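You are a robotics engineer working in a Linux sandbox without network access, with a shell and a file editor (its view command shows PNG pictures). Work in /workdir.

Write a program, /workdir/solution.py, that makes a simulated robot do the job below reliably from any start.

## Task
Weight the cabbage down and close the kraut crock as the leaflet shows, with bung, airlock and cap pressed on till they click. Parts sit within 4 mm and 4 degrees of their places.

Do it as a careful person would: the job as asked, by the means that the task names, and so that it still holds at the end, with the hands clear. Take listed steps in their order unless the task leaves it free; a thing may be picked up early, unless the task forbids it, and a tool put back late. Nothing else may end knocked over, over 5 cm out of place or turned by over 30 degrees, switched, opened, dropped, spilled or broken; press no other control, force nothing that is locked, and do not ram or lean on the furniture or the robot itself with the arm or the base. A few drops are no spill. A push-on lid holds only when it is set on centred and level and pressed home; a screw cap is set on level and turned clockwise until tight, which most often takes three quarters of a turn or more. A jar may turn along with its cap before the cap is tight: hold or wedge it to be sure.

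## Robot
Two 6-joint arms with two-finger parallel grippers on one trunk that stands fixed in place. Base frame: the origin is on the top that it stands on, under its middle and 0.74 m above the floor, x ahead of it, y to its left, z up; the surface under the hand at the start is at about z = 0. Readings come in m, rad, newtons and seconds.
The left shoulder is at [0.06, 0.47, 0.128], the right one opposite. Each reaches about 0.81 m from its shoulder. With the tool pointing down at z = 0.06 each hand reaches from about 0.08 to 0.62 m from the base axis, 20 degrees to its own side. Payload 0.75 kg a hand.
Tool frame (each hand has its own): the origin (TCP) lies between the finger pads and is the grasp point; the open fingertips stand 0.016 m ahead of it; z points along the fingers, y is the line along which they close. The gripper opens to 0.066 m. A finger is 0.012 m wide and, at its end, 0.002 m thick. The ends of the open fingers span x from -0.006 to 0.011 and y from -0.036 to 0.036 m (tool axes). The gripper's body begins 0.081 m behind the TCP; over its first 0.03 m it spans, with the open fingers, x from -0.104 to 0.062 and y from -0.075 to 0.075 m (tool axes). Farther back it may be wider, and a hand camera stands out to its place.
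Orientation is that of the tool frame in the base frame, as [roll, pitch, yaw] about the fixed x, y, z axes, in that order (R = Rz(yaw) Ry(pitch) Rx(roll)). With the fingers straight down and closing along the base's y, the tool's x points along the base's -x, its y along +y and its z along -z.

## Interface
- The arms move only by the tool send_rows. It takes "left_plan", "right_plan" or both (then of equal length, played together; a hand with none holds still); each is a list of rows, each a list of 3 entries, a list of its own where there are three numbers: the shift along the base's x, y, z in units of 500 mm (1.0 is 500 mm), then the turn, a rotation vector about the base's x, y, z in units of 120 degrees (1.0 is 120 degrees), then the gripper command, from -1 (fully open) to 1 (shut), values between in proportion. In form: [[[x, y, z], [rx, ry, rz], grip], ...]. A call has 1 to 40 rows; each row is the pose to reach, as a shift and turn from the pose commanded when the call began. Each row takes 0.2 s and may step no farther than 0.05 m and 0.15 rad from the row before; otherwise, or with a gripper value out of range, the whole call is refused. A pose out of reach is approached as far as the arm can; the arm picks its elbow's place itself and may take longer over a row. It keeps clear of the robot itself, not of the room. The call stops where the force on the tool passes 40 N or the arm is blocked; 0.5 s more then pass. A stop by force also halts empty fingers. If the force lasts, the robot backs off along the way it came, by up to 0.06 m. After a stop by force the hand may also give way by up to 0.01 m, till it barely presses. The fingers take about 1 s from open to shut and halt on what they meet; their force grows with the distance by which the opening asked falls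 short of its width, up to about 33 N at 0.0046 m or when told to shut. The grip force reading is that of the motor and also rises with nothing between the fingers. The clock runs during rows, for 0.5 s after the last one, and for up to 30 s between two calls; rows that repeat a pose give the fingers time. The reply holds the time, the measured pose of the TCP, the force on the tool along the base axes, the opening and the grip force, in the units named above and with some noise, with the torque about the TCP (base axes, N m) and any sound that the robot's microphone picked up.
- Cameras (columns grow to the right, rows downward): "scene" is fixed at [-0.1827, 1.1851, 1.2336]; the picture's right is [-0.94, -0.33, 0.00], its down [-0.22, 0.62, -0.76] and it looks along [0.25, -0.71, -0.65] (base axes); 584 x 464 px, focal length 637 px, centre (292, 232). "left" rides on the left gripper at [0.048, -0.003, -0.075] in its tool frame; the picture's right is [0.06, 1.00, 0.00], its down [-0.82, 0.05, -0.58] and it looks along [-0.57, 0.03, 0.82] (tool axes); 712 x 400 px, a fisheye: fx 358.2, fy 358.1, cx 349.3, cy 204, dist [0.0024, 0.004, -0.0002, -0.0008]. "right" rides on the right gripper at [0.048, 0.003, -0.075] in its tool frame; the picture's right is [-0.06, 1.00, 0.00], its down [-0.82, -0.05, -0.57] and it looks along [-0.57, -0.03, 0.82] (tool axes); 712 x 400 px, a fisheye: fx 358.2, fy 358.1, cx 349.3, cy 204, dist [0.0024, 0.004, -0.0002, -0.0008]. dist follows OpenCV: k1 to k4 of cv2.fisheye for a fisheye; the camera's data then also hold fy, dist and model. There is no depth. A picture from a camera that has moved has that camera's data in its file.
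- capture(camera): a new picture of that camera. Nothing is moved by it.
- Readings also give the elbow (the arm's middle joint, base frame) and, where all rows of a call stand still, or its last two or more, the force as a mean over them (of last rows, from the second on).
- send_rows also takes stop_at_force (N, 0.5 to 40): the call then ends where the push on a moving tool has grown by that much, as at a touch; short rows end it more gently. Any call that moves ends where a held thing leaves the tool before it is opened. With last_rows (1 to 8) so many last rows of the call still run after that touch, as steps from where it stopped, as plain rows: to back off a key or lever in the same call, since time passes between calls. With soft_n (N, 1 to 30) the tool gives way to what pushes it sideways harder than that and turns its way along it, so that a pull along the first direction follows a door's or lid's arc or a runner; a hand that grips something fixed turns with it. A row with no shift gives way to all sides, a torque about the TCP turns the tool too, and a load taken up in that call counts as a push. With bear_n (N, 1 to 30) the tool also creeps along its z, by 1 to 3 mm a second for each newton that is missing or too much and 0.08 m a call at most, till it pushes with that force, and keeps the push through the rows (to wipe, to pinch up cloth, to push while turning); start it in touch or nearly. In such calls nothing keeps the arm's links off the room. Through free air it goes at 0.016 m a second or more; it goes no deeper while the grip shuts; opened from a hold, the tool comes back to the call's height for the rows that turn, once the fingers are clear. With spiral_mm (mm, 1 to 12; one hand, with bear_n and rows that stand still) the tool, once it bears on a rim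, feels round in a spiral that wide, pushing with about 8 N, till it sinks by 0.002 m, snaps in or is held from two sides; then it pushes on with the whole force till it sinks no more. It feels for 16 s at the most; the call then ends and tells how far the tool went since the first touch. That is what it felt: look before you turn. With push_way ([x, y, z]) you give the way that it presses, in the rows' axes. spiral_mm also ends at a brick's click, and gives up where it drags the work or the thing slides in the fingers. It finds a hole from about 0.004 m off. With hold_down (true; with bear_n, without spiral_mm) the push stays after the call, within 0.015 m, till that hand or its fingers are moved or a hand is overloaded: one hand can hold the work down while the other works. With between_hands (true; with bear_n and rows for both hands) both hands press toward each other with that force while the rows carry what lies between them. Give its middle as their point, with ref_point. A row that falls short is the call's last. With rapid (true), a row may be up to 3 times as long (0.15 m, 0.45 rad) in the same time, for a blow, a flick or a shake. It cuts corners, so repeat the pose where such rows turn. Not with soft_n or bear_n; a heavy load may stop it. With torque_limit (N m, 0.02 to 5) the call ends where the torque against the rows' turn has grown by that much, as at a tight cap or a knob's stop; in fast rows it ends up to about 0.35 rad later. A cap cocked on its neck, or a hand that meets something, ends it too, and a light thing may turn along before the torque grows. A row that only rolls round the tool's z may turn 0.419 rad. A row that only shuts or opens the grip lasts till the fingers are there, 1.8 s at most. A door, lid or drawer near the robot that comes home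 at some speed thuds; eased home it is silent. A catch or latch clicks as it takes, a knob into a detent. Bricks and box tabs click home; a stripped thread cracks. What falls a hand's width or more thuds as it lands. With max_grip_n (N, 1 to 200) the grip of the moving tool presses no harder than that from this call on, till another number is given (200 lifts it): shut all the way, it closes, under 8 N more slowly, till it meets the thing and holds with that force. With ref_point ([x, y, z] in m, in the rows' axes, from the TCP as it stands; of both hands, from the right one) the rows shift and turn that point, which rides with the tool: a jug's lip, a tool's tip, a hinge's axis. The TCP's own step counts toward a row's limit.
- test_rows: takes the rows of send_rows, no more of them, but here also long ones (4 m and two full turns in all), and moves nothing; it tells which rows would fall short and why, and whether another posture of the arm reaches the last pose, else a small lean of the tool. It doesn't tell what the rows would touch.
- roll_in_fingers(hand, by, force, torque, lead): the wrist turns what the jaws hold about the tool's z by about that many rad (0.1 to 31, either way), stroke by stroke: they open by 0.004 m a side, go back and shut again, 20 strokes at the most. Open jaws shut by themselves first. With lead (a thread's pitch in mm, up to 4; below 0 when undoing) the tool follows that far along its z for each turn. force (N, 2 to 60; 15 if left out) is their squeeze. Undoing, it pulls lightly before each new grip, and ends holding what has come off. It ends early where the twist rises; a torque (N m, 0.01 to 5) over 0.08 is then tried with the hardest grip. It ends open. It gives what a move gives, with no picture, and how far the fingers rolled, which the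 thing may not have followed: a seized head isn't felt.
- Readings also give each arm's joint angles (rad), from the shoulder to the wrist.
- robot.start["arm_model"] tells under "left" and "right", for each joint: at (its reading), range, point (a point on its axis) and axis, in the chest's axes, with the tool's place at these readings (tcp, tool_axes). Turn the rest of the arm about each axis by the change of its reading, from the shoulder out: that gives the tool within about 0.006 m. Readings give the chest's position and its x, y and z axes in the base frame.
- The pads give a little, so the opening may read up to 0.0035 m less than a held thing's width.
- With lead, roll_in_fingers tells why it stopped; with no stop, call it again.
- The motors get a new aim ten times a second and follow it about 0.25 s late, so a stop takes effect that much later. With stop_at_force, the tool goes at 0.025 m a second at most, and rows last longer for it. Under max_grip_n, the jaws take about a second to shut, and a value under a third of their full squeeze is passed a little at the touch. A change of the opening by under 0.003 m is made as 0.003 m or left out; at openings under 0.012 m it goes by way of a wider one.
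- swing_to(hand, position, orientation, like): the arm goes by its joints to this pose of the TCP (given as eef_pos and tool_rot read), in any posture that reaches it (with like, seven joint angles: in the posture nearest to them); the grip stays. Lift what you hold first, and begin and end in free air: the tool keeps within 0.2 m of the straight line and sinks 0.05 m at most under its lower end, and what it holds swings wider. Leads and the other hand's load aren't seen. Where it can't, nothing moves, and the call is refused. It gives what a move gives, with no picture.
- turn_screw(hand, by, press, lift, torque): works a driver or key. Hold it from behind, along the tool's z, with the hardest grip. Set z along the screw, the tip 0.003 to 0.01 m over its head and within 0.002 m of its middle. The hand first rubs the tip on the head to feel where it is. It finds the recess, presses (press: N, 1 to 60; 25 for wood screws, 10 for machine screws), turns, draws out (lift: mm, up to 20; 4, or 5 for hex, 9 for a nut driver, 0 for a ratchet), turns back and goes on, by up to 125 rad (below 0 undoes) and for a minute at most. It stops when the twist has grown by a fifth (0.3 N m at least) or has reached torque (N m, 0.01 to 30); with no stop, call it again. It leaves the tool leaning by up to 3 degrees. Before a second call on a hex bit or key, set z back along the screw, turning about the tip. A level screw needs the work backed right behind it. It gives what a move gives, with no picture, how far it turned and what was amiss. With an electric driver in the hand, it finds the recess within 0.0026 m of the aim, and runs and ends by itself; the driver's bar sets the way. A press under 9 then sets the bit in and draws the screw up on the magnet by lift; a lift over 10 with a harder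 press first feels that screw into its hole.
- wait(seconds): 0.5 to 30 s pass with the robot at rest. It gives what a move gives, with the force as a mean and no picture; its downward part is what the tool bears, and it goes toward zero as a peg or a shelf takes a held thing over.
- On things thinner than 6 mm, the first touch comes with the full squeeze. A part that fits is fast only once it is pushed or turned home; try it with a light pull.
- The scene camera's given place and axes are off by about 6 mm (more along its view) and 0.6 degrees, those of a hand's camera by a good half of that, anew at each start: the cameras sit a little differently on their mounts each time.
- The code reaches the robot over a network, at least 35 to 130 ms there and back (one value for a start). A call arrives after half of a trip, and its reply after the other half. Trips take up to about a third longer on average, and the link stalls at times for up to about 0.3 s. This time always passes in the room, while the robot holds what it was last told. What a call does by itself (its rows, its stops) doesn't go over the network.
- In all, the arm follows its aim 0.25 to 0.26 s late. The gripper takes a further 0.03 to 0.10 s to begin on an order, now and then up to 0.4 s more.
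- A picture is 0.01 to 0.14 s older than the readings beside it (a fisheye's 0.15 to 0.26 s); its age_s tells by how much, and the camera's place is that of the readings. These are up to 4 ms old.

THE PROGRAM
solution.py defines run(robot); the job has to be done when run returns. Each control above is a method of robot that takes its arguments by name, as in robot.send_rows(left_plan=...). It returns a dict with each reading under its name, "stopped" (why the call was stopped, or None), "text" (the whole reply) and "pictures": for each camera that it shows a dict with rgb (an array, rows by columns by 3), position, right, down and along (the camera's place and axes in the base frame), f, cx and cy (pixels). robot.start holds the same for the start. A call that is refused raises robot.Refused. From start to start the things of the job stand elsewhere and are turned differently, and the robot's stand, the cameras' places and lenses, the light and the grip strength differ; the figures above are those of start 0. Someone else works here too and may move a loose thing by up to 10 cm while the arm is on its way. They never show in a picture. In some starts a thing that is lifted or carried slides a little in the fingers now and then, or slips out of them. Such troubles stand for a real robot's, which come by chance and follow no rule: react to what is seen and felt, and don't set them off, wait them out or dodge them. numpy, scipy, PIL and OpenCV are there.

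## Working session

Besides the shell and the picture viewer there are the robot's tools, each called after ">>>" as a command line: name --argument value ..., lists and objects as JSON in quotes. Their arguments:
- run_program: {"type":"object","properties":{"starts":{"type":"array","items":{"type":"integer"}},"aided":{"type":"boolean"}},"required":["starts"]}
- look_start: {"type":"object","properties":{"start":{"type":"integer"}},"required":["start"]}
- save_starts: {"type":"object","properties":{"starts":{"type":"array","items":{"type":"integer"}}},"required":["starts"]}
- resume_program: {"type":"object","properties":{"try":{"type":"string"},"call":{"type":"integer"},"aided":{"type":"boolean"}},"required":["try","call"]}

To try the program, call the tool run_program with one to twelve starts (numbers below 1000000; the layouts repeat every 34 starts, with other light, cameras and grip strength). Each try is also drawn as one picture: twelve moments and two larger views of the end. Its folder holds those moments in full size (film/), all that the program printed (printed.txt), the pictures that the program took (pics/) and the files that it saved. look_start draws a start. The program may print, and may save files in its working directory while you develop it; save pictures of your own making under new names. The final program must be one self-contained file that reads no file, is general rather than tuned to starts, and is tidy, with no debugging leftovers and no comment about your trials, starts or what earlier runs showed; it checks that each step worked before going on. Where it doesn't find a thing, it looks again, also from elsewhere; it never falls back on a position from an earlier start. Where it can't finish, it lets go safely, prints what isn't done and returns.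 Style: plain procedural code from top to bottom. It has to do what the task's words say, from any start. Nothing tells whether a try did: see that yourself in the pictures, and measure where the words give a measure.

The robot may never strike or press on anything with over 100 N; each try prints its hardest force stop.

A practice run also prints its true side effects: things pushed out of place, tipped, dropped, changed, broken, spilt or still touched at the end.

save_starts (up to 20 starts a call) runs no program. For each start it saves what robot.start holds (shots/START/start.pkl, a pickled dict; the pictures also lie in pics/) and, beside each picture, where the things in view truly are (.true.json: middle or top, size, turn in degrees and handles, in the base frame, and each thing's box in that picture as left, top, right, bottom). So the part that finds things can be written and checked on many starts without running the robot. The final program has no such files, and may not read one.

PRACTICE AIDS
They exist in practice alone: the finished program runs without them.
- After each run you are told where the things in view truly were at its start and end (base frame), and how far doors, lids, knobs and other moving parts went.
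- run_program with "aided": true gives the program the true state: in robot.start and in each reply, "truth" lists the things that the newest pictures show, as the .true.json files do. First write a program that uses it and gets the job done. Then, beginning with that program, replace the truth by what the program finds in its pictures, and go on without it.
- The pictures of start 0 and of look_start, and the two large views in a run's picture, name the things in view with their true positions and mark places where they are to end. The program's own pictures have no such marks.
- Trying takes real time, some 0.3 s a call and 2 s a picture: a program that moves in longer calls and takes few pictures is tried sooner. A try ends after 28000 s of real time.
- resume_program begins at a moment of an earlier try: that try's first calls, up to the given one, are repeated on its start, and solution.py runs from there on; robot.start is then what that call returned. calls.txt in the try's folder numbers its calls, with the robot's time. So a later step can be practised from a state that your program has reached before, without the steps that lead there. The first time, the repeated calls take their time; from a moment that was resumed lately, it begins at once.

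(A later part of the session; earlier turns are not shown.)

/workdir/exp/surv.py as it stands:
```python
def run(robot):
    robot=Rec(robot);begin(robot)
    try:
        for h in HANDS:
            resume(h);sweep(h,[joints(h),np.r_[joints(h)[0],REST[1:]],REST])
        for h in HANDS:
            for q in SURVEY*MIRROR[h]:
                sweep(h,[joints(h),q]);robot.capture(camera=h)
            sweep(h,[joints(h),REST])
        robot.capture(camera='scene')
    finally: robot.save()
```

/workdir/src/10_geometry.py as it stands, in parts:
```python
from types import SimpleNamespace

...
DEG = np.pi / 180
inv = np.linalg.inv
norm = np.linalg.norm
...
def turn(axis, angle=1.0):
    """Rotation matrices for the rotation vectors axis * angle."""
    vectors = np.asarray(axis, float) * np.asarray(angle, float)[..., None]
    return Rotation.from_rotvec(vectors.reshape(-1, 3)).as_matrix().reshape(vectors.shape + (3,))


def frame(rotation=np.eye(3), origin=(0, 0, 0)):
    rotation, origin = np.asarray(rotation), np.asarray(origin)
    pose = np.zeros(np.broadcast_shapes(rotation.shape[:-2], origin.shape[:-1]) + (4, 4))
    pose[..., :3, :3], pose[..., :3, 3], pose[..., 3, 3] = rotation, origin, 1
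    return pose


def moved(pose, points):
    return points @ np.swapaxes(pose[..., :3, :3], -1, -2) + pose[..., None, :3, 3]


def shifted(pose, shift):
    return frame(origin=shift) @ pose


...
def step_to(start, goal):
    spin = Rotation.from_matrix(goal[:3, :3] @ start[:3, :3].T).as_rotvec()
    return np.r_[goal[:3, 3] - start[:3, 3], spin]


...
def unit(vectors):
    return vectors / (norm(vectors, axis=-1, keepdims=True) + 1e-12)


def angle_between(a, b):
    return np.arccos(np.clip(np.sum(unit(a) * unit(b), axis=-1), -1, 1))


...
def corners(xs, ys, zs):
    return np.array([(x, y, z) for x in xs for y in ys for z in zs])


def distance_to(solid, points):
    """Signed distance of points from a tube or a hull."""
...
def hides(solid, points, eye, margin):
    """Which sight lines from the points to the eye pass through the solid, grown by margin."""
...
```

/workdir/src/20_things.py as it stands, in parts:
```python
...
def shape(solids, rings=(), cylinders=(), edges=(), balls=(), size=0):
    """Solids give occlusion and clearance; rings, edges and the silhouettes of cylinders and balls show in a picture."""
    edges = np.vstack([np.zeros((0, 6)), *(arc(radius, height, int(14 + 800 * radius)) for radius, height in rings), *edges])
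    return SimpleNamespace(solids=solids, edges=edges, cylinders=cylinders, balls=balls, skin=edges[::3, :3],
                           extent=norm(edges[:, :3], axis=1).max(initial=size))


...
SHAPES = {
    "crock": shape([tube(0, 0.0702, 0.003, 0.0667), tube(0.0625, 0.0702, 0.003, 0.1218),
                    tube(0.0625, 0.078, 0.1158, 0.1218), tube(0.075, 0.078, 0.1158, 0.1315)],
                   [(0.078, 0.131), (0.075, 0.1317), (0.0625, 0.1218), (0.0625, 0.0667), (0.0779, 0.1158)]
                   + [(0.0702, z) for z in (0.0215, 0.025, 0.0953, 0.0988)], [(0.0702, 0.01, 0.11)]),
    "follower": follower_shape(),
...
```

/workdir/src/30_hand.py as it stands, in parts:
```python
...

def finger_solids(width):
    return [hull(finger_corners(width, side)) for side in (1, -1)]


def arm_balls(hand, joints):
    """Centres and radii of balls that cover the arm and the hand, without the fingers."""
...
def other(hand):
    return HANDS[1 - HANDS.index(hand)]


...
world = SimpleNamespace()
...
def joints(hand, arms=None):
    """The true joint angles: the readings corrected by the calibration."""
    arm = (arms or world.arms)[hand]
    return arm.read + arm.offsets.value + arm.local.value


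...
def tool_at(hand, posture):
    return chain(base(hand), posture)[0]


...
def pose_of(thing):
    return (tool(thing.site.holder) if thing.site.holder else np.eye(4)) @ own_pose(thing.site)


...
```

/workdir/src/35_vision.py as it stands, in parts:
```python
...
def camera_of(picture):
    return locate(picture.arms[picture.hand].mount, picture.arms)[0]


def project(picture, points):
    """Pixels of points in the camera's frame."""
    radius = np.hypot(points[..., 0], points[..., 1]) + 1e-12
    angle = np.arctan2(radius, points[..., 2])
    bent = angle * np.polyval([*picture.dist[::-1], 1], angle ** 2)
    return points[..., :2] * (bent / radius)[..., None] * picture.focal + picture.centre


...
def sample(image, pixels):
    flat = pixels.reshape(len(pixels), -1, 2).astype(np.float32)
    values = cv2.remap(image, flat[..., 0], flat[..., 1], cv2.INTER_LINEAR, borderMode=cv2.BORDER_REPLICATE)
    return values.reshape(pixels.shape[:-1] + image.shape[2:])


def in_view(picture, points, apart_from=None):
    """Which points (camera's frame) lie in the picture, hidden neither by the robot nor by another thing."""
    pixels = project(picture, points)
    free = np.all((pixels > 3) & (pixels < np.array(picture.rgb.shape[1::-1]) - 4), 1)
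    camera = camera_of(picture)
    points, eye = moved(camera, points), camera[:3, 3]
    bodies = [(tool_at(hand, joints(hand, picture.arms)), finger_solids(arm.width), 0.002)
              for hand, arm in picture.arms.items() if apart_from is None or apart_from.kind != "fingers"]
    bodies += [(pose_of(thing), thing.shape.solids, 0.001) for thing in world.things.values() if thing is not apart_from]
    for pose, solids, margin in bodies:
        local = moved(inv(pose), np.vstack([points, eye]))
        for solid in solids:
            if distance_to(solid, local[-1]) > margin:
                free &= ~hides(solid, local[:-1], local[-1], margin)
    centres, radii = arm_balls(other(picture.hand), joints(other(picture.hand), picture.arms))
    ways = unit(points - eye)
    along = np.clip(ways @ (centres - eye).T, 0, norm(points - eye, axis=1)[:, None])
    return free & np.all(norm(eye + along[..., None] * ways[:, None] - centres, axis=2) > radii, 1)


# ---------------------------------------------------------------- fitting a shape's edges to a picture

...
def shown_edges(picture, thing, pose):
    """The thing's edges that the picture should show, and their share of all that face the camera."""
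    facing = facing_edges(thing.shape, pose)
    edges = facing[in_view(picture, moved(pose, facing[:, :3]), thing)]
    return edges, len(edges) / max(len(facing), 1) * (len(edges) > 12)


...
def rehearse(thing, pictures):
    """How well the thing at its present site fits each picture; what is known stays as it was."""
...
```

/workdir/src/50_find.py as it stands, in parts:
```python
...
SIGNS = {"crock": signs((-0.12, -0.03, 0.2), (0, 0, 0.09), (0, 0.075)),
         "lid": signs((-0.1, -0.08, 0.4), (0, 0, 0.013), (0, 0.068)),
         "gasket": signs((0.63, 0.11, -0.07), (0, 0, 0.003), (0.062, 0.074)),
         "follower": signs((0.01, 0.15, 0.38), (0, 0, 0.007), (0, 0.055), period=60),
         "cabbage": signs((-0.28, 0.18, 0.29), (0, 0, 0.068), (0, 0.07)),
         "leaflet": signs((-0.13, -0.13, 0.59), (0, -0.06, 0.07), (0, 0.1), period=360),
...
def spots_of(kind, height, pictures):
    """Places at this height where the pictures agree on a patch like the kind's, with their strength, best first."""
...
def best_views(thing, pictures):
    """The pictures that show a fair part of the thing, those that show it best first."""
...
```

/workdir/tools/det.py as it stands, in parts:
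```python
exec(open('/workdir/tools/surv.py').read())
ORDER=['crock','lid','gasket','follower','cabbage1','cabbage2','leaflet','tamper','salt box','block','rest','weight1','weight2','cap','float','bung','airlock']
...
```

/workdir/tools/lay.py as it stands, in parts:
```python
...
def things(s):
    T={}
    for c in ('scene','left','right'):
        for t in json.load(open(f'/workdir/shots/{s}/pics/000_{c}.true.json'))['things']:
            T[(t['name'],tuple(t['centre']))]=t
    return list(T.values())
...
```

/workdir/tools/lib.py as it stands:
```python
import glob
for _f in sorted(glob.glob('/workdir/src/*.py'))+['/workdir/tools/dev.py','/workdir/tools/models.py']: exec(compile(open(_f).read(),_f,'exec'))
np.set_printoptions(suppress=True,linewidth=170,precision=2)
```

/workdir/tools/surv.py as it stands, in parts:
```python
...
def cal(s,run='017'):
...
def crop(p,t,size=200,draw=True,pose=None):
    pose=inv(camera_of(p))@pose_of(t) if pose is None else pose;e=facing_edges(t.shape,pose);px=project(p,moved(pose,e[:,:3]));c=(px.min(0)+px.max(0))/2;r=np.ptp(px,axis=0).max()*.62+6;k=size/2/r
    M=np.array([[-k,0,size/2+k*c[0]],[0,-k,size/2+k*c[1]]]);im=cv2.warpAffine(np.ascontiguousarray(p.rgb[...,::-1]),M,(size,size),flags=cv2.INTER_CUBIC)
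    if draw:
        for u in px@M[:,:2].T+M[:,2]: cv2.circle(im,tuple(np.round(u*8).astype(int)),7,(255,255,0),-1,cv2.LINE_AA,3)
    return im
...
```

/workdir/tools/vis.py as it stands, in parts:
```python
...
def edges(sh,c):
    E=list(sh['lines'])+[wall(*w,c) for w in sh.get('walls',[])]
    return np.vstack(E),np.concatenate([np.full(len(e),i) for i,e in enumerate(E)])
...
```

View /workdir/view/m.jpg

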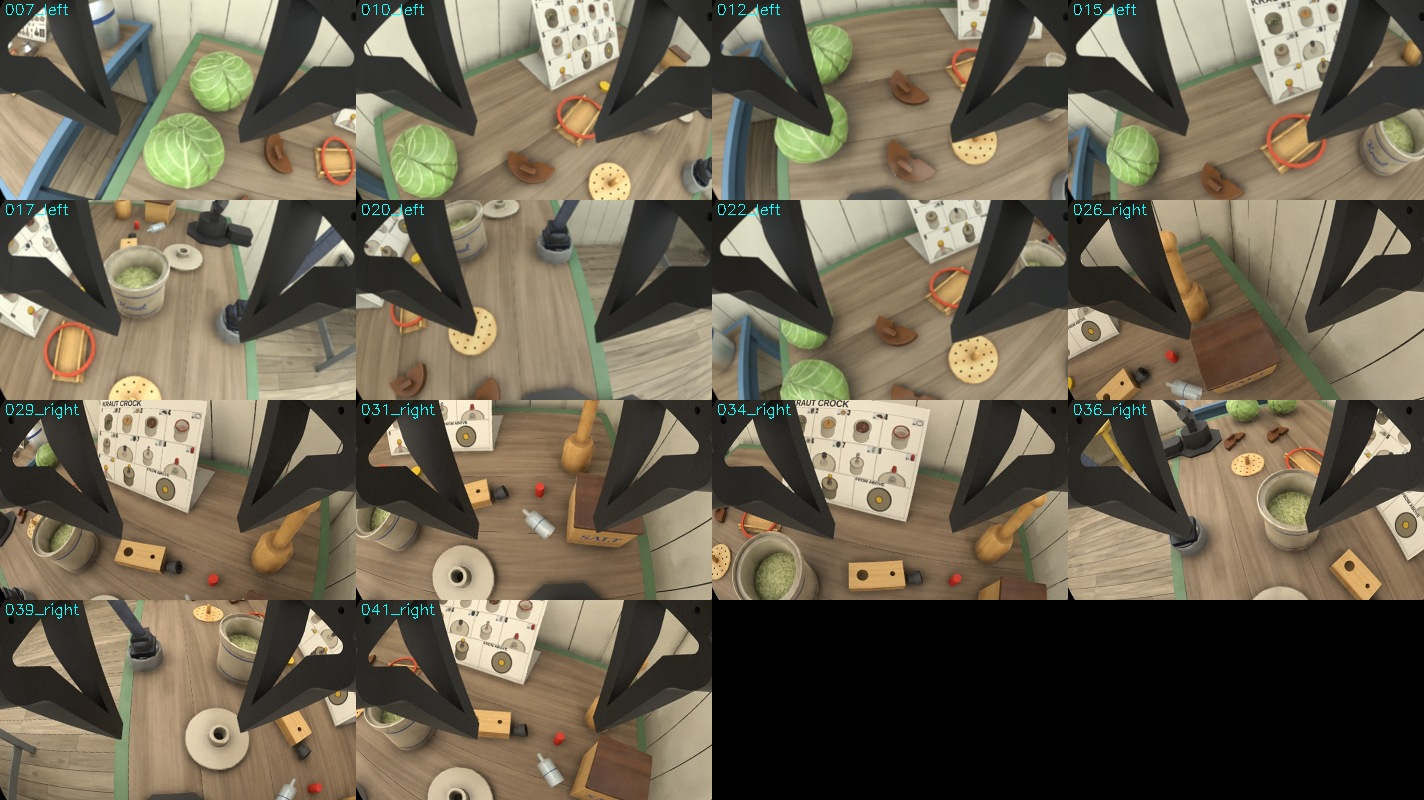

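```bash
cd /workdir; export OMP_NUM_THREADS=1 OPENBLAS_NUM_THREADS=1; (python tools/det.py 69 70 72 74 77 79 > /tmp/d1.txt 2>&1 &) ; python tools/det.py 83 87 90 93 97 98 > /tmp/d2.txt 2>&1; sleep 20; cat /tmp/d1.txt /tmp/d2.txt
```

```text
69:
   !! cabbage2  err 10mm 0deg score 0.51 q[0.4  0.42 0.2 ] col 0.43 second 0.33 3.1s
   !! leaflet   err 100mm 1deg score 0.94 q[0.8  0.78 0.95] col 0.36 second 0.47 7.6s  [92s]
70:
   !! leaflet   err 861mm 43deg score 0.71 q[0.65] col 0.32 second 0.67 17.9s
   !! tamper    err 10mm 1deg score 0.88 q[0.74 0.8  0.88] col 0.30 second 0.44 3.0s
   !! salt box  err 126mm 90deg score 0.45 q[0.2  0.63] col 0.12 second 0.33 16.4s
   !! airlock   err 425mm 9deg score 0.43 q[0.2  0.37] col 0.34 second 0.38 20.3s  [111s]
72:
   !! crock     err -1mm -1deg score 0.29 q[0.2 0.2 0.2] col 0.19 second 0.28 5.3s
   !! cabbage2  err 8mm 0deg score 0.49 q[0.37 0.37 0.2 ] col 0.45 second 0.30 2.9s
   !! tamper    err 10mm 1deg score 0.86 q[0.68 0.62 0.69] col 0.58 second 0.00 2.5s
   !! salt box  err 9mm 1deg score 0.65 q[0.65 0.64 0.64] col 0.10 second 0.46 17.3s
   !! bung      err 797mm 90deg score 0.51 q[0.47] col 0.19 second 0.42 22.8s  [115s]
74:
   !! crock     err -1mm -1deg score 0.30 q[0.2] col 0.16 second 0.29 9.5s
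   !! cabbage1  err 14mm 0deg score 0.62 q[0.43 0.55 0.37] col 0.45 second 0.53 4.4s
   !! cabbage2  err 21mm 0deg score 0.41 q[0.34 0.2  0.2 ] col 0.39 second 0.38 3.8s
   !! leaflet   err 116mm 1deg score 0.93 q[0.92 0.89] col 0.25 second 0.63 9.6s
   !! tamper    err 11mm 0deg score 0.94 q[0.7  0.84 0.84] col 0.48 second 0.45 2.7s
   !! salt box  err -1mm -1deg score 0.35 q[0.2  0.37] col 0.15 second 0.32 17.1s
   !! rest      err 8mm 1deg score 0.73 q[0.51 0.62 0.36] col 0.62 second 0.00 3.9s
   !! weight1   err 11mm 1deg score 0.77 q[0.55 0.59 0.71] col 0.46 second 0.00 5.4s
   !! cap       err 9mm 0deg score 1.05 q[0.72 0.73 0.81] col 0.85 second 0.00 2.6s
   !! airlock   err 567mm 60deg score 0.39 q[0.2 0.2] col 0.44 second 0.39 17.3s  [102s]
77:
   !! follower  err 2mm 30deg score 0.97 q[0.77 0.76 0.74] col 0.64 second 0.00 2.2s
   !! leaflet   err 120mm 0deg score 0.61 q[0.46 0.47 0.47] col 0.39 second 0.58 14.5s
   !! airlock   err 198mm 27deg score 0.56 q[0.43 0.4  0.43] col 0.38 second 0.55 16.9s  [98s]
83:
   !! crock     err -1mm -1deg score 0.30 q[0.2] col 0.18 second 0.30 6.0s
   !! follower  err 3mm 30deg score 0.72 q[0.79 0.74 0.55] col 0.15 second 0.39 4.1s  [85s]
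87:
   !! crock     err -1mm -1deg score 0.34 q[0.2 0.2] col 0.30 second 0.32 5.6s
   !! cabbage1  err 10mm 0deg score 0.55 q[0.35 0.42 0.35] col 0.46 second 0.45 2.7s
   !! leaflet   err 906mm 49deg score 0.73 q[0.72] col 0.25 second 0.49 10.2s
   !! tamper    err 9mm 1deg score 0.88 q[0.75 0.66 0.64] col 0.56 second 0.48 2.3s  [79s]
90:
   !! crock     err -1mm -1deg score 0.34 q[0.2 0.2] col 0.30 second 0.33 5.1s
   !! tamper    err 9mm 1deg score 0.74 q[0.65 0.44 0.51] col 0.57 second 0.35 2.9s  [87s]
93:
   !! crock     err -1mm -1deg score 0.33 q[0.2 0.2] col 0.28 second 0.30 5.5s
   !! cabbage2  err 15mm 0deg score 0.50 q[0.43 0.51] col 0.12 second 0.47 3.0s
   !! leaflet   err 447mm 2deg score 0.66 q[0.86 0.37] col 0.20 second 0.63 16.4s
   !! salt box  err 1266mm 23deg score 0.38 q[0.42 0.2 ] col 0.17 second 0.38 21.9s  [113s]
97:
   !! salt box  err 123mm 90deg score 0.44 q[0.2  0.62] col 0.11 second 0.41 17.1s
   !! bung      err 12mm 70deg score 0.79 q[0.48 0.61 0.5 ] col 0.70 second 0.00 5.3s  [90s]
98:
   !! crock     err 621mm 0deg score 0.39 q[0.2  0.44] col 0.17 second 0.31 5.0s
   !! leaflet   err 798mm 111deg score 0.93 q[0.98] col 0.25 second 0.39 8.4s
   !! bung      err 3mm 180deg score 0.80 q[0.59 0.57 0.54] col 0.64 second 0.00 5.8s  [101s]
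```

```bash
cd /workdir; export OMP_NUM_THREADS=1 OPENBLAS_NUM_THREADS=1; cat > tools/diag.py <<'E'
exec(open('/workdir/tools/surv.py').read())
names=sys.argv[1].split(',');rows=[]
for a in sys.argv[2:]:
    run,s=a.split(':') if ':' in a else ('017',a)
    P,T,L=cal(int(s),run)
    for n in names:
        if n not in world.things: continue
        t=world.things[n];k=t.kind;c=moved(pose_of(t),SIGNS[k].middle[None])[0]
        V=best_views(t,P);q=rehearse(t,V[:6]);cr=[crop(p,t,110,False) for p in V[:3]]
        del world.things[n];sp=spots_of(k,c[2],P);world.things[n]=t
        d=[norm((x-c)[:2]) for _,x in sp];r=int(np.argmin(d))
        print(s,n,f'rank {r}/{len(sp)} off {d[r]*1e3:.0f} str {sp[r][0]:.2f} top {sp[0][0]:.2f} views',len(V),q,[round(norm(camera_of(p)[:3,3]-c),2) for p in V[:3]],flush=True)
        im=np.hstack(cr+[np.zeros((110,110,3),np.uint8)]*(3-len(cr)));cv2.putText(im,s,(2,12),0,.45,(255,255,0),1);rows.append(im)
while len(rows)%4: rows.append(rows[0]*0)
cv2.imwrite('/workdir/view/diag_%s.jpg'%names[0].replace(' ',''),np.vstack([np.hstack(rows[i:i+4]) for i in range(0,len(rows),4)]))
E
(python tools/diag.py "salt box,crock" 69 70 72 74 77 79 83 87 90 93 97 98 > /tmp/d1.txt 2>&1 &); python tools/diag.py airlock,bung 69 70 72 74 77 79 83 87 90 93 97 98 > /tmp/d2.txt 2>&1; sleep 15; cat /tmp/d1.txt /tmp/d2.txt
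```

```text
69 salt box rank 0/24 off 57 str 0.16 top 0.16 views 3 [0.53 0.59 0.52] [np.float64(0.32), np.float64(0.35), np.float64(0.37)]
69 crock rank 8/27 off 76 str 0.14 top 0.25 views 8 [0.51 0.46 0.58 0.67 0.5  0.61] [np.float64(0.42), np.float64(0.42), np.float64(0.42)]
70 salt box rank 2/20 off 136 str 0.13 top 0.15 views 3 [0.7  0.71 0.7 ] [np.float64(0.32), np.float64(0.35), np.float64(0.37)]
70 crock rank 11/24 off 75 str 0.09 top 0.23 views 6 [0.5  0.6  0.44 0.53 0.53 0.45] [np.float64(0.42), np.float64(0.42), np.float64(0.42)]
72 salt box rank 1/24 off 54 str 0.15 top 0.17 views 3 [0.64 0.66 0.64] [np.float64(0.32), np.float64(0.35), np.float64(0.37)]
72 crock rank 10/26 off 73 str 0.11 top 0.26 views 10 [0.54 0.47 0.6  0.55 0.67 0.7 ] [np.float64(0.38), np.float64(0.45), np.float64(0.45)]
74 salt box rank 2/20 off 85 str 0.12 top 0.18 views 3 [0.63 0.81 0.74] [np.float64(0.32), np.float64(0.33), np.float64(0.35)]
74 crock rank 17/26 off 93 str 0.06 top 0.17 views 6 [0.58 0.59 0.52 0.67 0.62 0.64] [np.float64(0.46), np.float64(0.4), np.float64(0.41)]
77 salt box rank 0/24 off 54 str 0.16 top 0.16 views 3 [0.57 0.63 0.52] [np.float64(0.31), np.float64(0.34), np.float64(0.37)]
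77 crock rank 12/20 off 79 str 0.10 top 0.24 views 8 [0.55 0.52 0.6  0.63 0.65 0.59] [np.float64(0.41), np.float64(0.41), np.float64(0.49)]
79 salt box rank 7/23 off 92 str 0.09 top 0.15 views 3 [0.51 0.59 0.55] [np.float64(0.31), np.float64(0.34), np.float64(0.36)]
79 crock rank 14/23 off 75 str 0.08 top 0.23 views 6 [0.55 0.56 0.62 0.45 0.65 0.5 ] [np.float64(0.42), np.float64(0.42), np.float64(0.42)]
83 salt box rank 1/22 off 16 str 0.18 top 0.18 views 4 [0.6  0.67 0.62 0.73] [np.float64(0.32), np.float64(0.35), np.float64(0.38)]
83 crock rank 10/31 off 57 str 0.14 top 0.24 views 6 [0.69 0.7  0.57 0.55 0.62 0.64] [np.float64(0.43), np.float64(0.43), np.float64(0.44)]
87 salt box rank 0/24 off 59 str 0.18 top 0.18 views 3 [0.61 0.65 0.63] [np.float64(0.31), np.float64(0.34), np.float64(0.36)]
87 crock rank 13/24 off 66 str 0.11 top 0.29 views 7 [0.59 0.71 0.51 0.61 0.59 0.68] [np.float64(0.42), np.float64(0.42), np.float64(0.42)]
90 salt box rank 0/24 off 11 str 0.24 top 0.24 views 3 [0.48 0.56 0.61] [np.float64(0.33), np.float64(0.37), np.float64(0.4)]
90 crock rank 11/26 off 54 str 0.12 top 0.32 views 6 [0.53 0.54 0.47 0.74 0.48 0.64] [np.float64(0.45), np.float64(0.39), np.float64(0.39)]
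93 salt box rank 4/24 off 71 str 0.12 top 0.15 views 3 [0.57 0.64 0.6 ] [np.float64(0.32), np.float64(0.34), np.float64(0.37)]
93 crock rank 21/29 off 72 str 0.06 top 0.26 views 8 [0.56 0.66 0.68 0.55 0.67 0.64] [np.float64(0.42), np.float64(0.42), np.float64(0.42)]
97 salt box rank 6/20 off 70 str 0.09 top 0.14 views 4 [0.59 0.64 0.63 0.71] [np.float64(0.32), np.float64(0.35), np.float64(0.37)]
97 crock rank 16/26 off 72 str 0.11 top 0.28 views 7 [0.48 0.65 0.69 0.72 0.72 0.59] [np.float64(0.45), np.float64(0.39), np.float64(0.39)]
98 salt box rank 0/23 off 72 str 0.15 top 0.15 views 3 [0.53 0.62 0.49] [np.float64(0.32), np.float64(0.35), np.float64(0.37)]
98 crock rank 13/26 off 70 str 0.09 top 0.18 views 6 [0.52 0.66 0.59 0.52 0.6  0.53] [np.float64(0.42), np.float64(0.42), np.float64(0.42)]
69 airlock rank 0/95 off 3 str 0.71 top 0.71 views 6 [0.4  0.4  0.4  0.44 0.39 0.48] [np.float64(0.44), np.float64(0.43), np.float64(0.43)]
69 bung rank 0/101 off 4 str 0.66 top 0.66 views 4 [0.61 0.53 0.66 0.59] [np.float64(0.39), np.float64(0.4), np.float64(0.41)]
70 airlock rank 6/92 off 24 str 0.34 top 0.40 views 6 [0.2  0.2  0.2  0.35 0.2  0.42] [np.float64(0.4), np.float64(0.41), np.float64(0.43)]
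70 bung rank 0/74 off 8 str 0.61 top 0.61 views 1 [0.61] [np.float64(0.61)]
72 airlock rank 0/100 off 14 str 0.72 top 0.72 views 7 [0.52 0.65 0.57 0.63 0.69 0.64] [np.float64(0.45), np.float64(0.5), np.float64(0.5)]
72 bung rank 24/105 off 27 str 0.10 top 0.29 views 0 [] []
74 airlock rank 43/99 off 78 str 0.10 top 0.46 views 0 [] []
74 bung rank 0/76 off 2 str 0.46 top 0.46 views 4 [0.8  0.82 0.81 0.54] [np.float64(0.4), np.float64(0.41), np.float64(0.43)]
77 airlock rank 14/86 off 28 str 0.20 top 0.36 views 1 [0.49] [np.float64(0.71)]
77 bung rank 0/106 off 9 str 0.62 top 0.62 views 4 [0.71 0.64 0.73 0.73] [np.float64(0.47), np.float64(0.55), np.float64(0.55)]
79 airlock rank 0/93 off 3 str 0.67 top 0.67 views 5 [0.45 0.45 0.39 0.38 0.53] [np.float64(0.4), np.float64(0.4), np.float64(0.39)]
79 bung rank 22/99 off 64 str 0.10 top 0.32 views 0 [] []
83 airlock rank 0/97 off 7 str 0.56 top 0.56 views 1 [0.61] [np.float64(0.64)]
83 bung rank 0/86 off 2 str 0.61 top 0.61 views 6 [0.72 0.75 0.75 0.73 0.66 0.61] [np.float64(0.43), np.float64(0.52), np.float64(0.47)]
87 airlock rank 0/88 off 8 str 0.70 top 0.70 views 5 [0.52 0.54 0.67 0.58 0.67] [np.float64(0.51), np.float64(0.54), np.float64(0.62)]
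87 bung rank 0/94 off 2 str 0.68 top 0.68 views 6 [0.73 0.75 0.68 0.72 0.74 0.79] [np.float64(0.42), np.float64(0.43), np.float64(0.45)]
90 airlock rank 0/93 off 14 str 0.65 top 0.65 views 5 [0.38 0.38 0.41 0.41 0.5 ] [np.float64(0.44), np.float64(0.48), np.float64(0.5)]
90 bung rank 0/94 off 2 str 0.62 top 0.62 views 2 [0.61 0.49] [np.float64(0.63), np.float64(0.5)]
93 airlock rank 0/93 off 10 str 0.66 top 0.66 views 6 [0.39 0.36 0.42 0.41 0.5  0.2 ] [np.float64(0.43), np.float64(0.45), np.float64(0.47)]
93 bung rank 0/100 off 3 str 0.68 top 0.68 views 8 [0.75 0.73 0.7  0.74 0.74 0.64] [np.float64(0.41), np.float64(0.44), np.float64(0.44)]
97 airlock rank 0/92 off 1 str 0.64 top 0.64 views 4 [0.52 0.52 0.6  0.55] [np.float64(0.39), np.float64(0.41), np.float64(0.41)]
97 bung rank 0/97 off 6 str 0.67 top 0.67 views 7 [0.2 0.2 0.2 0.2 0.2 0.2] [np.float64(0.43), np.float64(0.43), np.float64(0.44)]
98 airlock rank 0/97 off 14 str 0.70 top 0.70 views 6 [0.44 0.47 0.54 0.54 0.59 0.53] [np.float64(0.41), np.float64(0.43), np.float64(0.43)]
98 bung rank 0/100 off 4 str 0.65 top 0.65 views 5 [0.2 0.2 0.2 0.2 0.2] [np.float64(0.48), np.float64(0.54), np.float64(0.55)]
```

```bash
cd /workdir; export OMP_NUM_THREADS=1 OPENBLAS_NUM_THREADS=1; cp src/50_find.py /tmp/50_old.py
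python - <<'E'
import re
p='/workdir/src/35_vision.py';s=open(p).read()
old=s[s.index('    bodies = [(tool_at(hand, joints(hand, picture.arms))'):s.index('# ---------------------------------------------------------------- fitting a shape')]
new='''    ways, ranges = unit(points - eye), norm(points - eye, axis=1)

    def passing(centre, radius):
        along = np.clip(ways @ (centre - eye), 0, ranges)
        return free & (along * (along - 2 * ways @ (centre - eye)) + np.sum((centre - eye) ** 2) < radius ** 2)

    bodies = [(tool_at(hand, joints(hand, picture.arms)), finger_solids(round(arm.width, 3)), 0.1, 0.002)
              for hand, arm in picture.arms.items() if apart_from is None or apart_from.kind != "fingers"]
    bodies += [(pose_of(thing), thing.shape.solids, thing.shape.extent + 0.01, 0.001)
               for thing in world.things.values() if thing is not apart_from]
    for pose, solids, extent, margin in bodies:
        near = passing(pose[:3, 3], extent)
        local = moved(inv(pose), np.vstack([points[near], eye]))
        for solid in solids if near.any() else ():
            if distance_to(solid, local[-1]) > margin:
                free[near] &= ~hides(solid, local[:-1], local[-1], margin)
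    for centre, radius in zip(*arm_balls(other(picture.hand), joints(other(picture.hand), picture.arms))):
        free &= ~passing(centre, radius)
    return free


'''
s=s.replace(old,new);open(p,'w').write(s)
p='/workdir/src/30_hand.py';s=open(p).read()
s=s.replace('def finger_solids(width):','@cache\ndef finger_solids(width):');open(p,'w').write(s)
p='/workdir/src/10_geometry.py';s=open(p).read()
s=s.replace('from types import SimpleNamespace','from functools import cache\nfrom types import SimpleNamespace');open(p,'w').write(s)
E
cat > src/50_find.py <<'E'


# ---------------------------------------------------------------- finding the things

CELL = 0.004
TABLE = corners(np.arange(205) * CELL - 0.06, np.arange(425) * CELL - 0.85, (0,)).reshape(205, 425, 3)


def signs(tint, height, tilts=(0,), period=0):
    return SimpleNamespace(tint=np.array(tint) * (1, 1, 0.25), height=height, tilts=tilts, period=period)


# What gives a thing away: its section at this height, which differs from the table by this tint (log of red over green,
# of green over blue and of brightness). Then the tilts it may rest at, and the turn after which it looks alike.
SIGNS = {"follower": signs((0.01, 0.15, 0.38), 0.0065, period=60),
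         "gasket": signs((0.63, 0.11, -0.07), 0.002),
         "cap": signs((0.02, 1.0, 0.15), 0.008),
         "lid": signs((-0.1, -0.08, 0.4), 0.0105),
         "crock": signs((-0.12, -0.03, 0.3), 0.12),
         "weight": signs((0.23, 0.18, -0.42), 0.015, period=360),
         "cabbage": signs((-0.28, 0.18, 0.29), 0.068),
         "tamper": signs((0.1, 0.28, 0.15), 0.045),
         "salt box": signs((0.11, -0.04, -0.32), 0.107, period=180),
         "leaflet": signs((-0.13, -0.13, 0.59), 0.004, period=360),
         "block": signs((0.02, 0.15, 0.39), 0.027, period=180),
         "rest": signs((0.07, 0.21, 0.21), 0.004, period=180),
         "float": signs((0.9, 0.02, -0.29), 0.016, (0, 90)),
         "bung": signs((-0.13, -0.2, -0.63), 0.017, (0, 180, 70, 90)),
         "airlock": signs((-0.2, -0.2, 0.45), 0.0177, (90,))}


def grain(image, faint):
    """The edges of an image: the cosine and sine of twice their angle, which fade where the edge is faint."""
    across, down = (np.atleast_3d(cv2.Sobel(image, -1, *order, scale=0.125)) for order in ((1, 0), (0, 1)))
    xx, xy, yy = (np.sum(a * b, 2) for a, b in ((across, across), (across, down), (down, down)))
    return np.array([xx - yy, 2 * xy]) / (xx + yy + faint ** 2)


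def plan_view(pictures, height, tint):
    """Maps of the level at this height, as means over the pictures: likeness to the tint, and edges."""
    total, views = np.zeros((3, *TABLE.shape[:2])), np.zeros(TABLE.shape[:2])
    for picture in pictures:
        points = moved(inv(camera_of(picture)), TABLE + height * Z)
        shown = (norm(points, axis=-1) < 0.65) & (points[..., 2] > 0.1)
        shown[shown] = in_view(picture, points[shown])
        if shown.sum() > 300:
            logs = np.log(sample(cv2.GaussianBlur(picture.rgb, (0, 0), 1.3), project(picture, points)) + 8.0)
            colours = logs @ np.array([[1, 0, 1 / 12], [-1, 1, 1 / 12], [0, -1, 1 / 12]])
            likeness = np.exp(-3 * np.sum((colours - np.median(colours[shown], 0) - tint) ** 2, -1) / (tint @ tint))
            weight = cv2.erode(shown * 1.0, None) * 0.15 / np.maximum(np.sum(points ** 2, -1), 0.09)
            total += weight * np.array([likeness, *grain(logs, 0.07)])
            views += weight
    return total / (views + 0.2)


def resting_poses(kind, floor):
    """The poses in which the kind may rest at this height, with its middle over the origin."""
    poses = []
    for tilt in SIGNS[kind].tilts:
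        period = 360 if tilt % 180 else SIGNS[kind].period or 1
        for yaw in np.arange(0, period, 15 if SHAPES[kind].extent < 0.15 else 4):
            pose = frame(turn(Z, yaw * DEG) @ turn(Y, tilt * DEG))
            points = moved(pose, SHAPES[kind].edges[:, :3])
            poses.append(shifted(pose, (*-points.mean(0)[:2], floor - points[:, 2].min()) if tilt else floor * Z))
    return poses


def candidates(kind, pictures, floor):
    """Poses at which the pictures show something like the kind, with their strength, best first."""
    height, poses = floor + SIGNS[kind].height, resting_poses(kind, floor)
    maps, reach = plan_view(pictures, height, SIGNS[kind].tint), int(SHAPES[kind].extent / CELL) + 6
    steps = np.arange(-reach, reach + 1) * CELL
    level, strengths = corners(steps, steps, (height,)).reshape(len(steps), -1, 3), []
    for pose in poses:
        distance = np.min([distance_to(solid, moved(inv(pose), level)) for solid in SHAPES[kind].solids], 0)
        section, around = np.clip(0.5 - distance / CELL, 0, 1), (CELL < distance) & (distance < 5 * CELL)
        outline = grain(section, 0.3)
        kernels = [section / section.sum() - 0.7 * around / around.sum(), *outline / norm(outline, axis=0).sum()]
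        strengths.append(sum(cv2.filter2D(layer, -1, kernel, borderType=cv2.BORDER_CONSTANT)
                             for layer, kernel in zip(maps, kernels)))
    strengths = np.array(strengths)
    best = strengths.max(0)
    peaks = np.argwhere(best >= cv2.dilate(best, np.ones((11, 11))))
    return [[(strengths[k, i, j], shifted(poses[k], TABLE[i, j])) for k in np.argsort(-strengths[:, i, j])]
            for i, j in sorted(peaks, key=lambda cell: -best[tuple(cell)])[:60]]


def best_views(thing, pictures):
    """The pictures that show a fair part of the thing, those that show it best first."""
    merits = []
    for picture in pictures:
        pose = inv(camera_of(picture)) @ pose_of(thing)
        share = shown_edges(picture, thing, pose)[1] if norm(pose[:3, 3]) < 0.75 else 0
        merits.append((share > 0.3) * share / norm(pose[:3, 3]))
    return [pictures[k] for k in np.argsort(merits)[::-1] if merits[k] > 0]
E
cat > tools/diag.py <<'E'
exec(open('/workdir/tools/surv.py').read())
names=sys.argv[1].split(',') if sys.argv[1]!='all' else None
for a in sys.argv[2:]:
    run,s=a.split(':') if ':' in a else ('017',a)
    P,T,L=cal(int(s),run);o=s+' ';t0=time.time()
    for n in names or [n for n,t in world.things.items() if t.kind in SIGNS]:
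        if n not in world.things: continue
        t=world.things[n];k=t.kind;Q=pose_of(t);mid=t.shape.edges[:,:3].mean(0,keepdims=True) if len(t.shape.edges) else np.zeros((1,3))
        del world.things[n];C=candidates(k,P,0.016*(k=='gasket'));world.things[n]=t
        d=[norm((moved(c[0][1],mid)-moved(Q,mid))[0,:2]) for c in C];r=int(np.argmin(d));per=SIGNS[k].period
        ang=[angle_between(X_[:3,2],Q[:3,2])/DEG if not per else abs((step_to(X_,Q)[5]/DEG+per/2)%per-per/2) for _,X_ in C[r]]
        o+=f'| {n[:3]} r{r} {d[r]*1e3:.0f}mm y{int(np.argmax(np.array(ang)<12))} {C[r][0][0]:.2f}/{C[int(r==0)][0][0]:.2f} '.replace('0.','.')
    print(o,round(time.time()-t0),flush=True)
E
(python tools/diag.py all 69 70 72 74 77 79 > /tmp/d1.txt 2>&1 &); python tools/diag.py all 83 87 90 93 97 98 > /tmp/d2.txt 2>&1; sleep 15; cat /tmp/d1.txt /tmp/d2.txt
```

```text
69 | cro r0 1mm y0 .79/.33 | fol r0 1mm y3 1.44/.32 | wei r0 3mm y0 1.05/.72 | wei r0 2mm y0 1.25/.83 | gas r0 2mm y0 1.06/.54 | lid r0 2mm y0 1.42/.54 | flo r0 2mm y0 1.40/.38 | bun r0 4mm y1 1.50/.47 | air r0 3mm y0 1.40/.54 | cap r0 2mm y0 1.69/.36 | res r0 9mm y0 .71/.34 | lea r0 1mm y0 .93/.92 | blo r0 4mm y0 1.35/.60 | tam r0 8mm y0 .84/.80 | sal r0 4mm y0 .50/.49 | cab r0 5mm y0 .77/.54 | cab r0 12mm y0 .63/.63  19
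70 | cro r0 2mm y0 .55/.30 | fol r0 1mm y0 .97/.31 | wei r0 4mm y0 1.28/.81 | wei r0 2mm y0 1.26/.81 | gas r0 1mm y0 1.29/.39 | lid r0 3mm y0 1.05/.42 | flo r0 1mm y8 1.25/.54 | bun r0 9mm y1 .95/.52 | air r4 11mm y0 .62/.66 | cap r0 2mm y0 1.45/.37 | lea r30 3mm y21 .38/.84 | res r0 5mm y0 .76/.36 | blo r0 3mm y0 .84/.67 | tam r1 10mm y0 .67/.85 | sal r0 36mm y0 .54/.36 | cab r0 5mm y0 .75/.43 | cab r1 20mm y0 .57/.62  20
72 | cro r0 2mm y0 .78/.27 | fol r0 1mm y0 1.46/.30 | wei r0 4mm y0 1.26/.78 | wei r0 4mm y0 1.12/.78 | gas r0 1mm y0 1.13/.48 | lid r0 2mm y0 1.43/.51 | bun r13 107mm y24 .34/.50 | air r0 2mm y0 1.21/.63 | cap r0 1mm y0 1.64/.43 | sal r0 4mm y0 .49/.47 | tam r1 7mm y0 .84/.87 | res r0 7mm y0 .74/.36 | blo r0 4mm y0 1.29/.61 | lea r7 1mm y41 .41/.91 | cab r0 5mm y0 .80/.52 | cab r1 12mm y0 .62/.63 | flo r0 1mm y8 1.25/.38  18
74 | cro r0 1mm y0 .64/.26 | fol r0 1mm y2 1.03/.32 | wei r0 4mm y0 1.09/.66 | wei r0 3mm y0 1.10/.72 | gas r0 1mm y0 1.16/.42 | lid r0 3mm y0 1.15/.54 | flo r0 1mm y0 1.38/.38 | bun r0 2mm y1 1.15/.50 | air r52 109mm y5 .28/.73 | cap r0 1mm y0 1.65/.38 | blo r1 1mm y0 .71/.72 | res r0 3mm y0 .90/.36 | lea r1 3mm y0 .82/.82 | cab r0 9mm y0 .74/.67 | tam r1 13mm y0 .73/.87 | cab r0 12mm y0 .64/.58 | sal r0 2mm y0 .45/.45  17
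77 | cro r0 1mm y0 .81/.29 | fol r0 2mm y0 1.50/.30 | wei r0 4mm y0 1.13/.80 | wei r0 1mm y0 1.18/.79 | gas r0 1mm y0 1.16/.53 | lid r0 3mm y0 1.52/.55 | flo r0 2mm y4 1.16/.44 | bun r0 10mm y1 1.25/.50 | air r33 148mm y1 .27/.57 | cap r0 1mm y0 1.63/.40 | res r0 4mm y0 .76/.34 | sal r0 4mm y0 .56/.51 | tam r1 4mm y0 .83/.83 | cab r0 14mm y0 .61/.60 | cab r0 5mm y0 .79/.58 | lea r1 5mm y0 .96/.96 | blo r0 4mm y0 1.25/.65  17
79 | cro r0 2mm y0 .63/.32 | fol r0 2mm y0 1.40/.29 | wei r0 2mm y0 1.29/.92 | wei r0 1mm y0 1.37/.83 | gas r0 2mm y0 1.47/.54 | lid r0 3mm y0 1.48/.52 | flo r0 2mm y0 1.48/.39 | bun r44 101mm y21 .30/.50 | air r0 3mm y0 1.21/.61 | cap r0 2mm y0 1.68/.38 | blo r0 4mm y0 1.23/.68 | res r0 2mm y0 .93/.32 | lea r0 2mm y0 1.00/.98 | tam r1 8mm y0 .81/.87 | sal r0 4mm y0 .45/.43 | cab r0 8mm y0 .73/.51 | cab r0 14mm y0 .63/.57  17
83 | cro r0 2mm y0 .56/.29 | fol r0 2mm y2 .92/.30 | wei r0 2mm y0 1.02/.66 | wei r0 0mm y0 1.22/.78 | gas r0 1mm y0 1.25/.51 | lid r0 1mm y0 1.47/.52 | flo r0 0mm y6 1.26/.38 | bun r0 5mm y1 1.14/.45 | air r3 4mm y0 .47/.63 | cap r0 1mm y0 1.28/.55 | blo r0 2mm y0 1.30/.90 | res r0 3mm y0 .81/.32 | lea r7 1mm y25 .38/.82 | tam r0 4mm y0 .80/.72 | sal r0 4mm y0 .58/.52 | cab r0 5mm y0 .71/.49 | cab r0 16mm y0 .60/.59  20
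87 | cro r0 2mm y0 .60/.27 | fol r0 2mm y1 1.42/.30 | wei r0 2mm y0 1.13/.71 | wei r0 1mm y0 1.20/.81 | gas r0 1mm y0 1.19/.52 | lid r0 2mm y0 1.53/.57 | flo r0 1mm y8 1.18/.38 | bun r0 6mm y1 1.32/.50 | air r0 6mm y0 1.02/.55 | cap r0 4mm y0 1.53/.41 | sal r1 4mm y0 .53/.54 | res r0 4mm y0 .76/.34 | tam r1 10mm y0 .85/1.04 | lea r0 4mm y0 .82/.82 | blo r0 4mm y0 1.19/.65 | cab r0 5mm y0 .75/.52 | cab r0 14mm y0 .61/.59  20
90 | cro r0 3mm y0 .73/.30 | fol r0 2mm y0 .89/.28 | wei r0 3mm y0 1.14/.74 | wei r0 2mm y0 1.20/.83 | gas r0 1mm y0 1.20/.51 | lid r0 1mm y0 1.50/.42 | flo r0 9mm y0 1.17/.44 | bun r0 13mm y1 .77/.51 | air r0 5mm y0 1.08/.54 | cap r0 3mm y0 1.24/.43 | tam r0 6mm y0 .88/.64 | sal r0 2mm y0 .63/.32 | res r0 3mm y0 .73/.34 | blo r0 3mm y0 1.27/.79 | lea r0 0mm y0 .92/.92 | cab r0 4mm y0 .88/.50 | cab r0 12mm y0 .67/.59  17
93 | cro r0 3mm y0 .76/.29 | fol r0 2mm y1 1.37/.32 | wei r0 4mm y0 1.30/.84 | wei r0 5mm y0 1.25/.84 | gas r0 1mm y0 1.25/.50 | lid r0 3mm y0 1.48/.61 | flo r0 2mm y8 1.18/.38 | bun r0 3mm y1 1.32/.51 | air r0 2mm y0 1.13/.56 | cap r0 1mm y0 1.68/.35 | res r0 6mm y0 .77/.34 | blo r0 4mm y0 1.31/.60 | lea r1 3mm y0 .94/.95 | cab r0 5mm y0 .75/.50 | cab r0 11mm y0 .63/.60 | sal r0 0mm y0 .48/.44 | tam r1 10mm y0 .84/.95  18
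97 | cro r0 2mm y0 .67/.29 | fol r0 2mm y0 1.45/.30 | wei r0 1mm y0 1.37/.89 | wei r0 3mm y0 .94/.61 | gas r0 2mm y0 1.36/.52 | lid r0 2mm y0 1.49/.49 | flo r0 1mm y8 1.22/.35 | bun r0 4mm y1 1.12/.49 | air r0 3mm y0 1.33/.56 | cap r13 12mm y0 .19/.41 | sal r0 0mm y0 .46/.39 | res r0 12mm y0 .93/.30 | tam r0 10mm y0 .82/.81 | blo r0 1mm y0 1.29/.65 | lea r1 2mm y0 .95/.95 | cab r0 8mm y0 .74/.53 | cab r0 14mm y0 .65/.59  17
98 | cro r0 0mm y0 .59/.30 | fol r0 2mm y1 1.29/.29 | wei r0 1mm y0 1.20/.82 | wei r0 4mm y0 1.22/.82 | gas r0 1mm y0 1.25/.52 | lid r0 2mm y0 1.50/.52 | flo r0 10mm y8 .99/.43 | bun r0 9mm y1 .95/.49 | air r0 7mm y0 1.21/.62 | cap r0 2mm y0 1.07/.38 | res r0 3mm y0 .87/.33 | sal r0 4mm y0 .49/.47 | tam r0 4mm y0 .83/.83 | lea r0 0mm y0 .89/.89 | blo r0 2mm y0 1.46/.75 | cab r0 8mm y0 .79/.50 | cab r0 16mm y0 .66/.60  18
```

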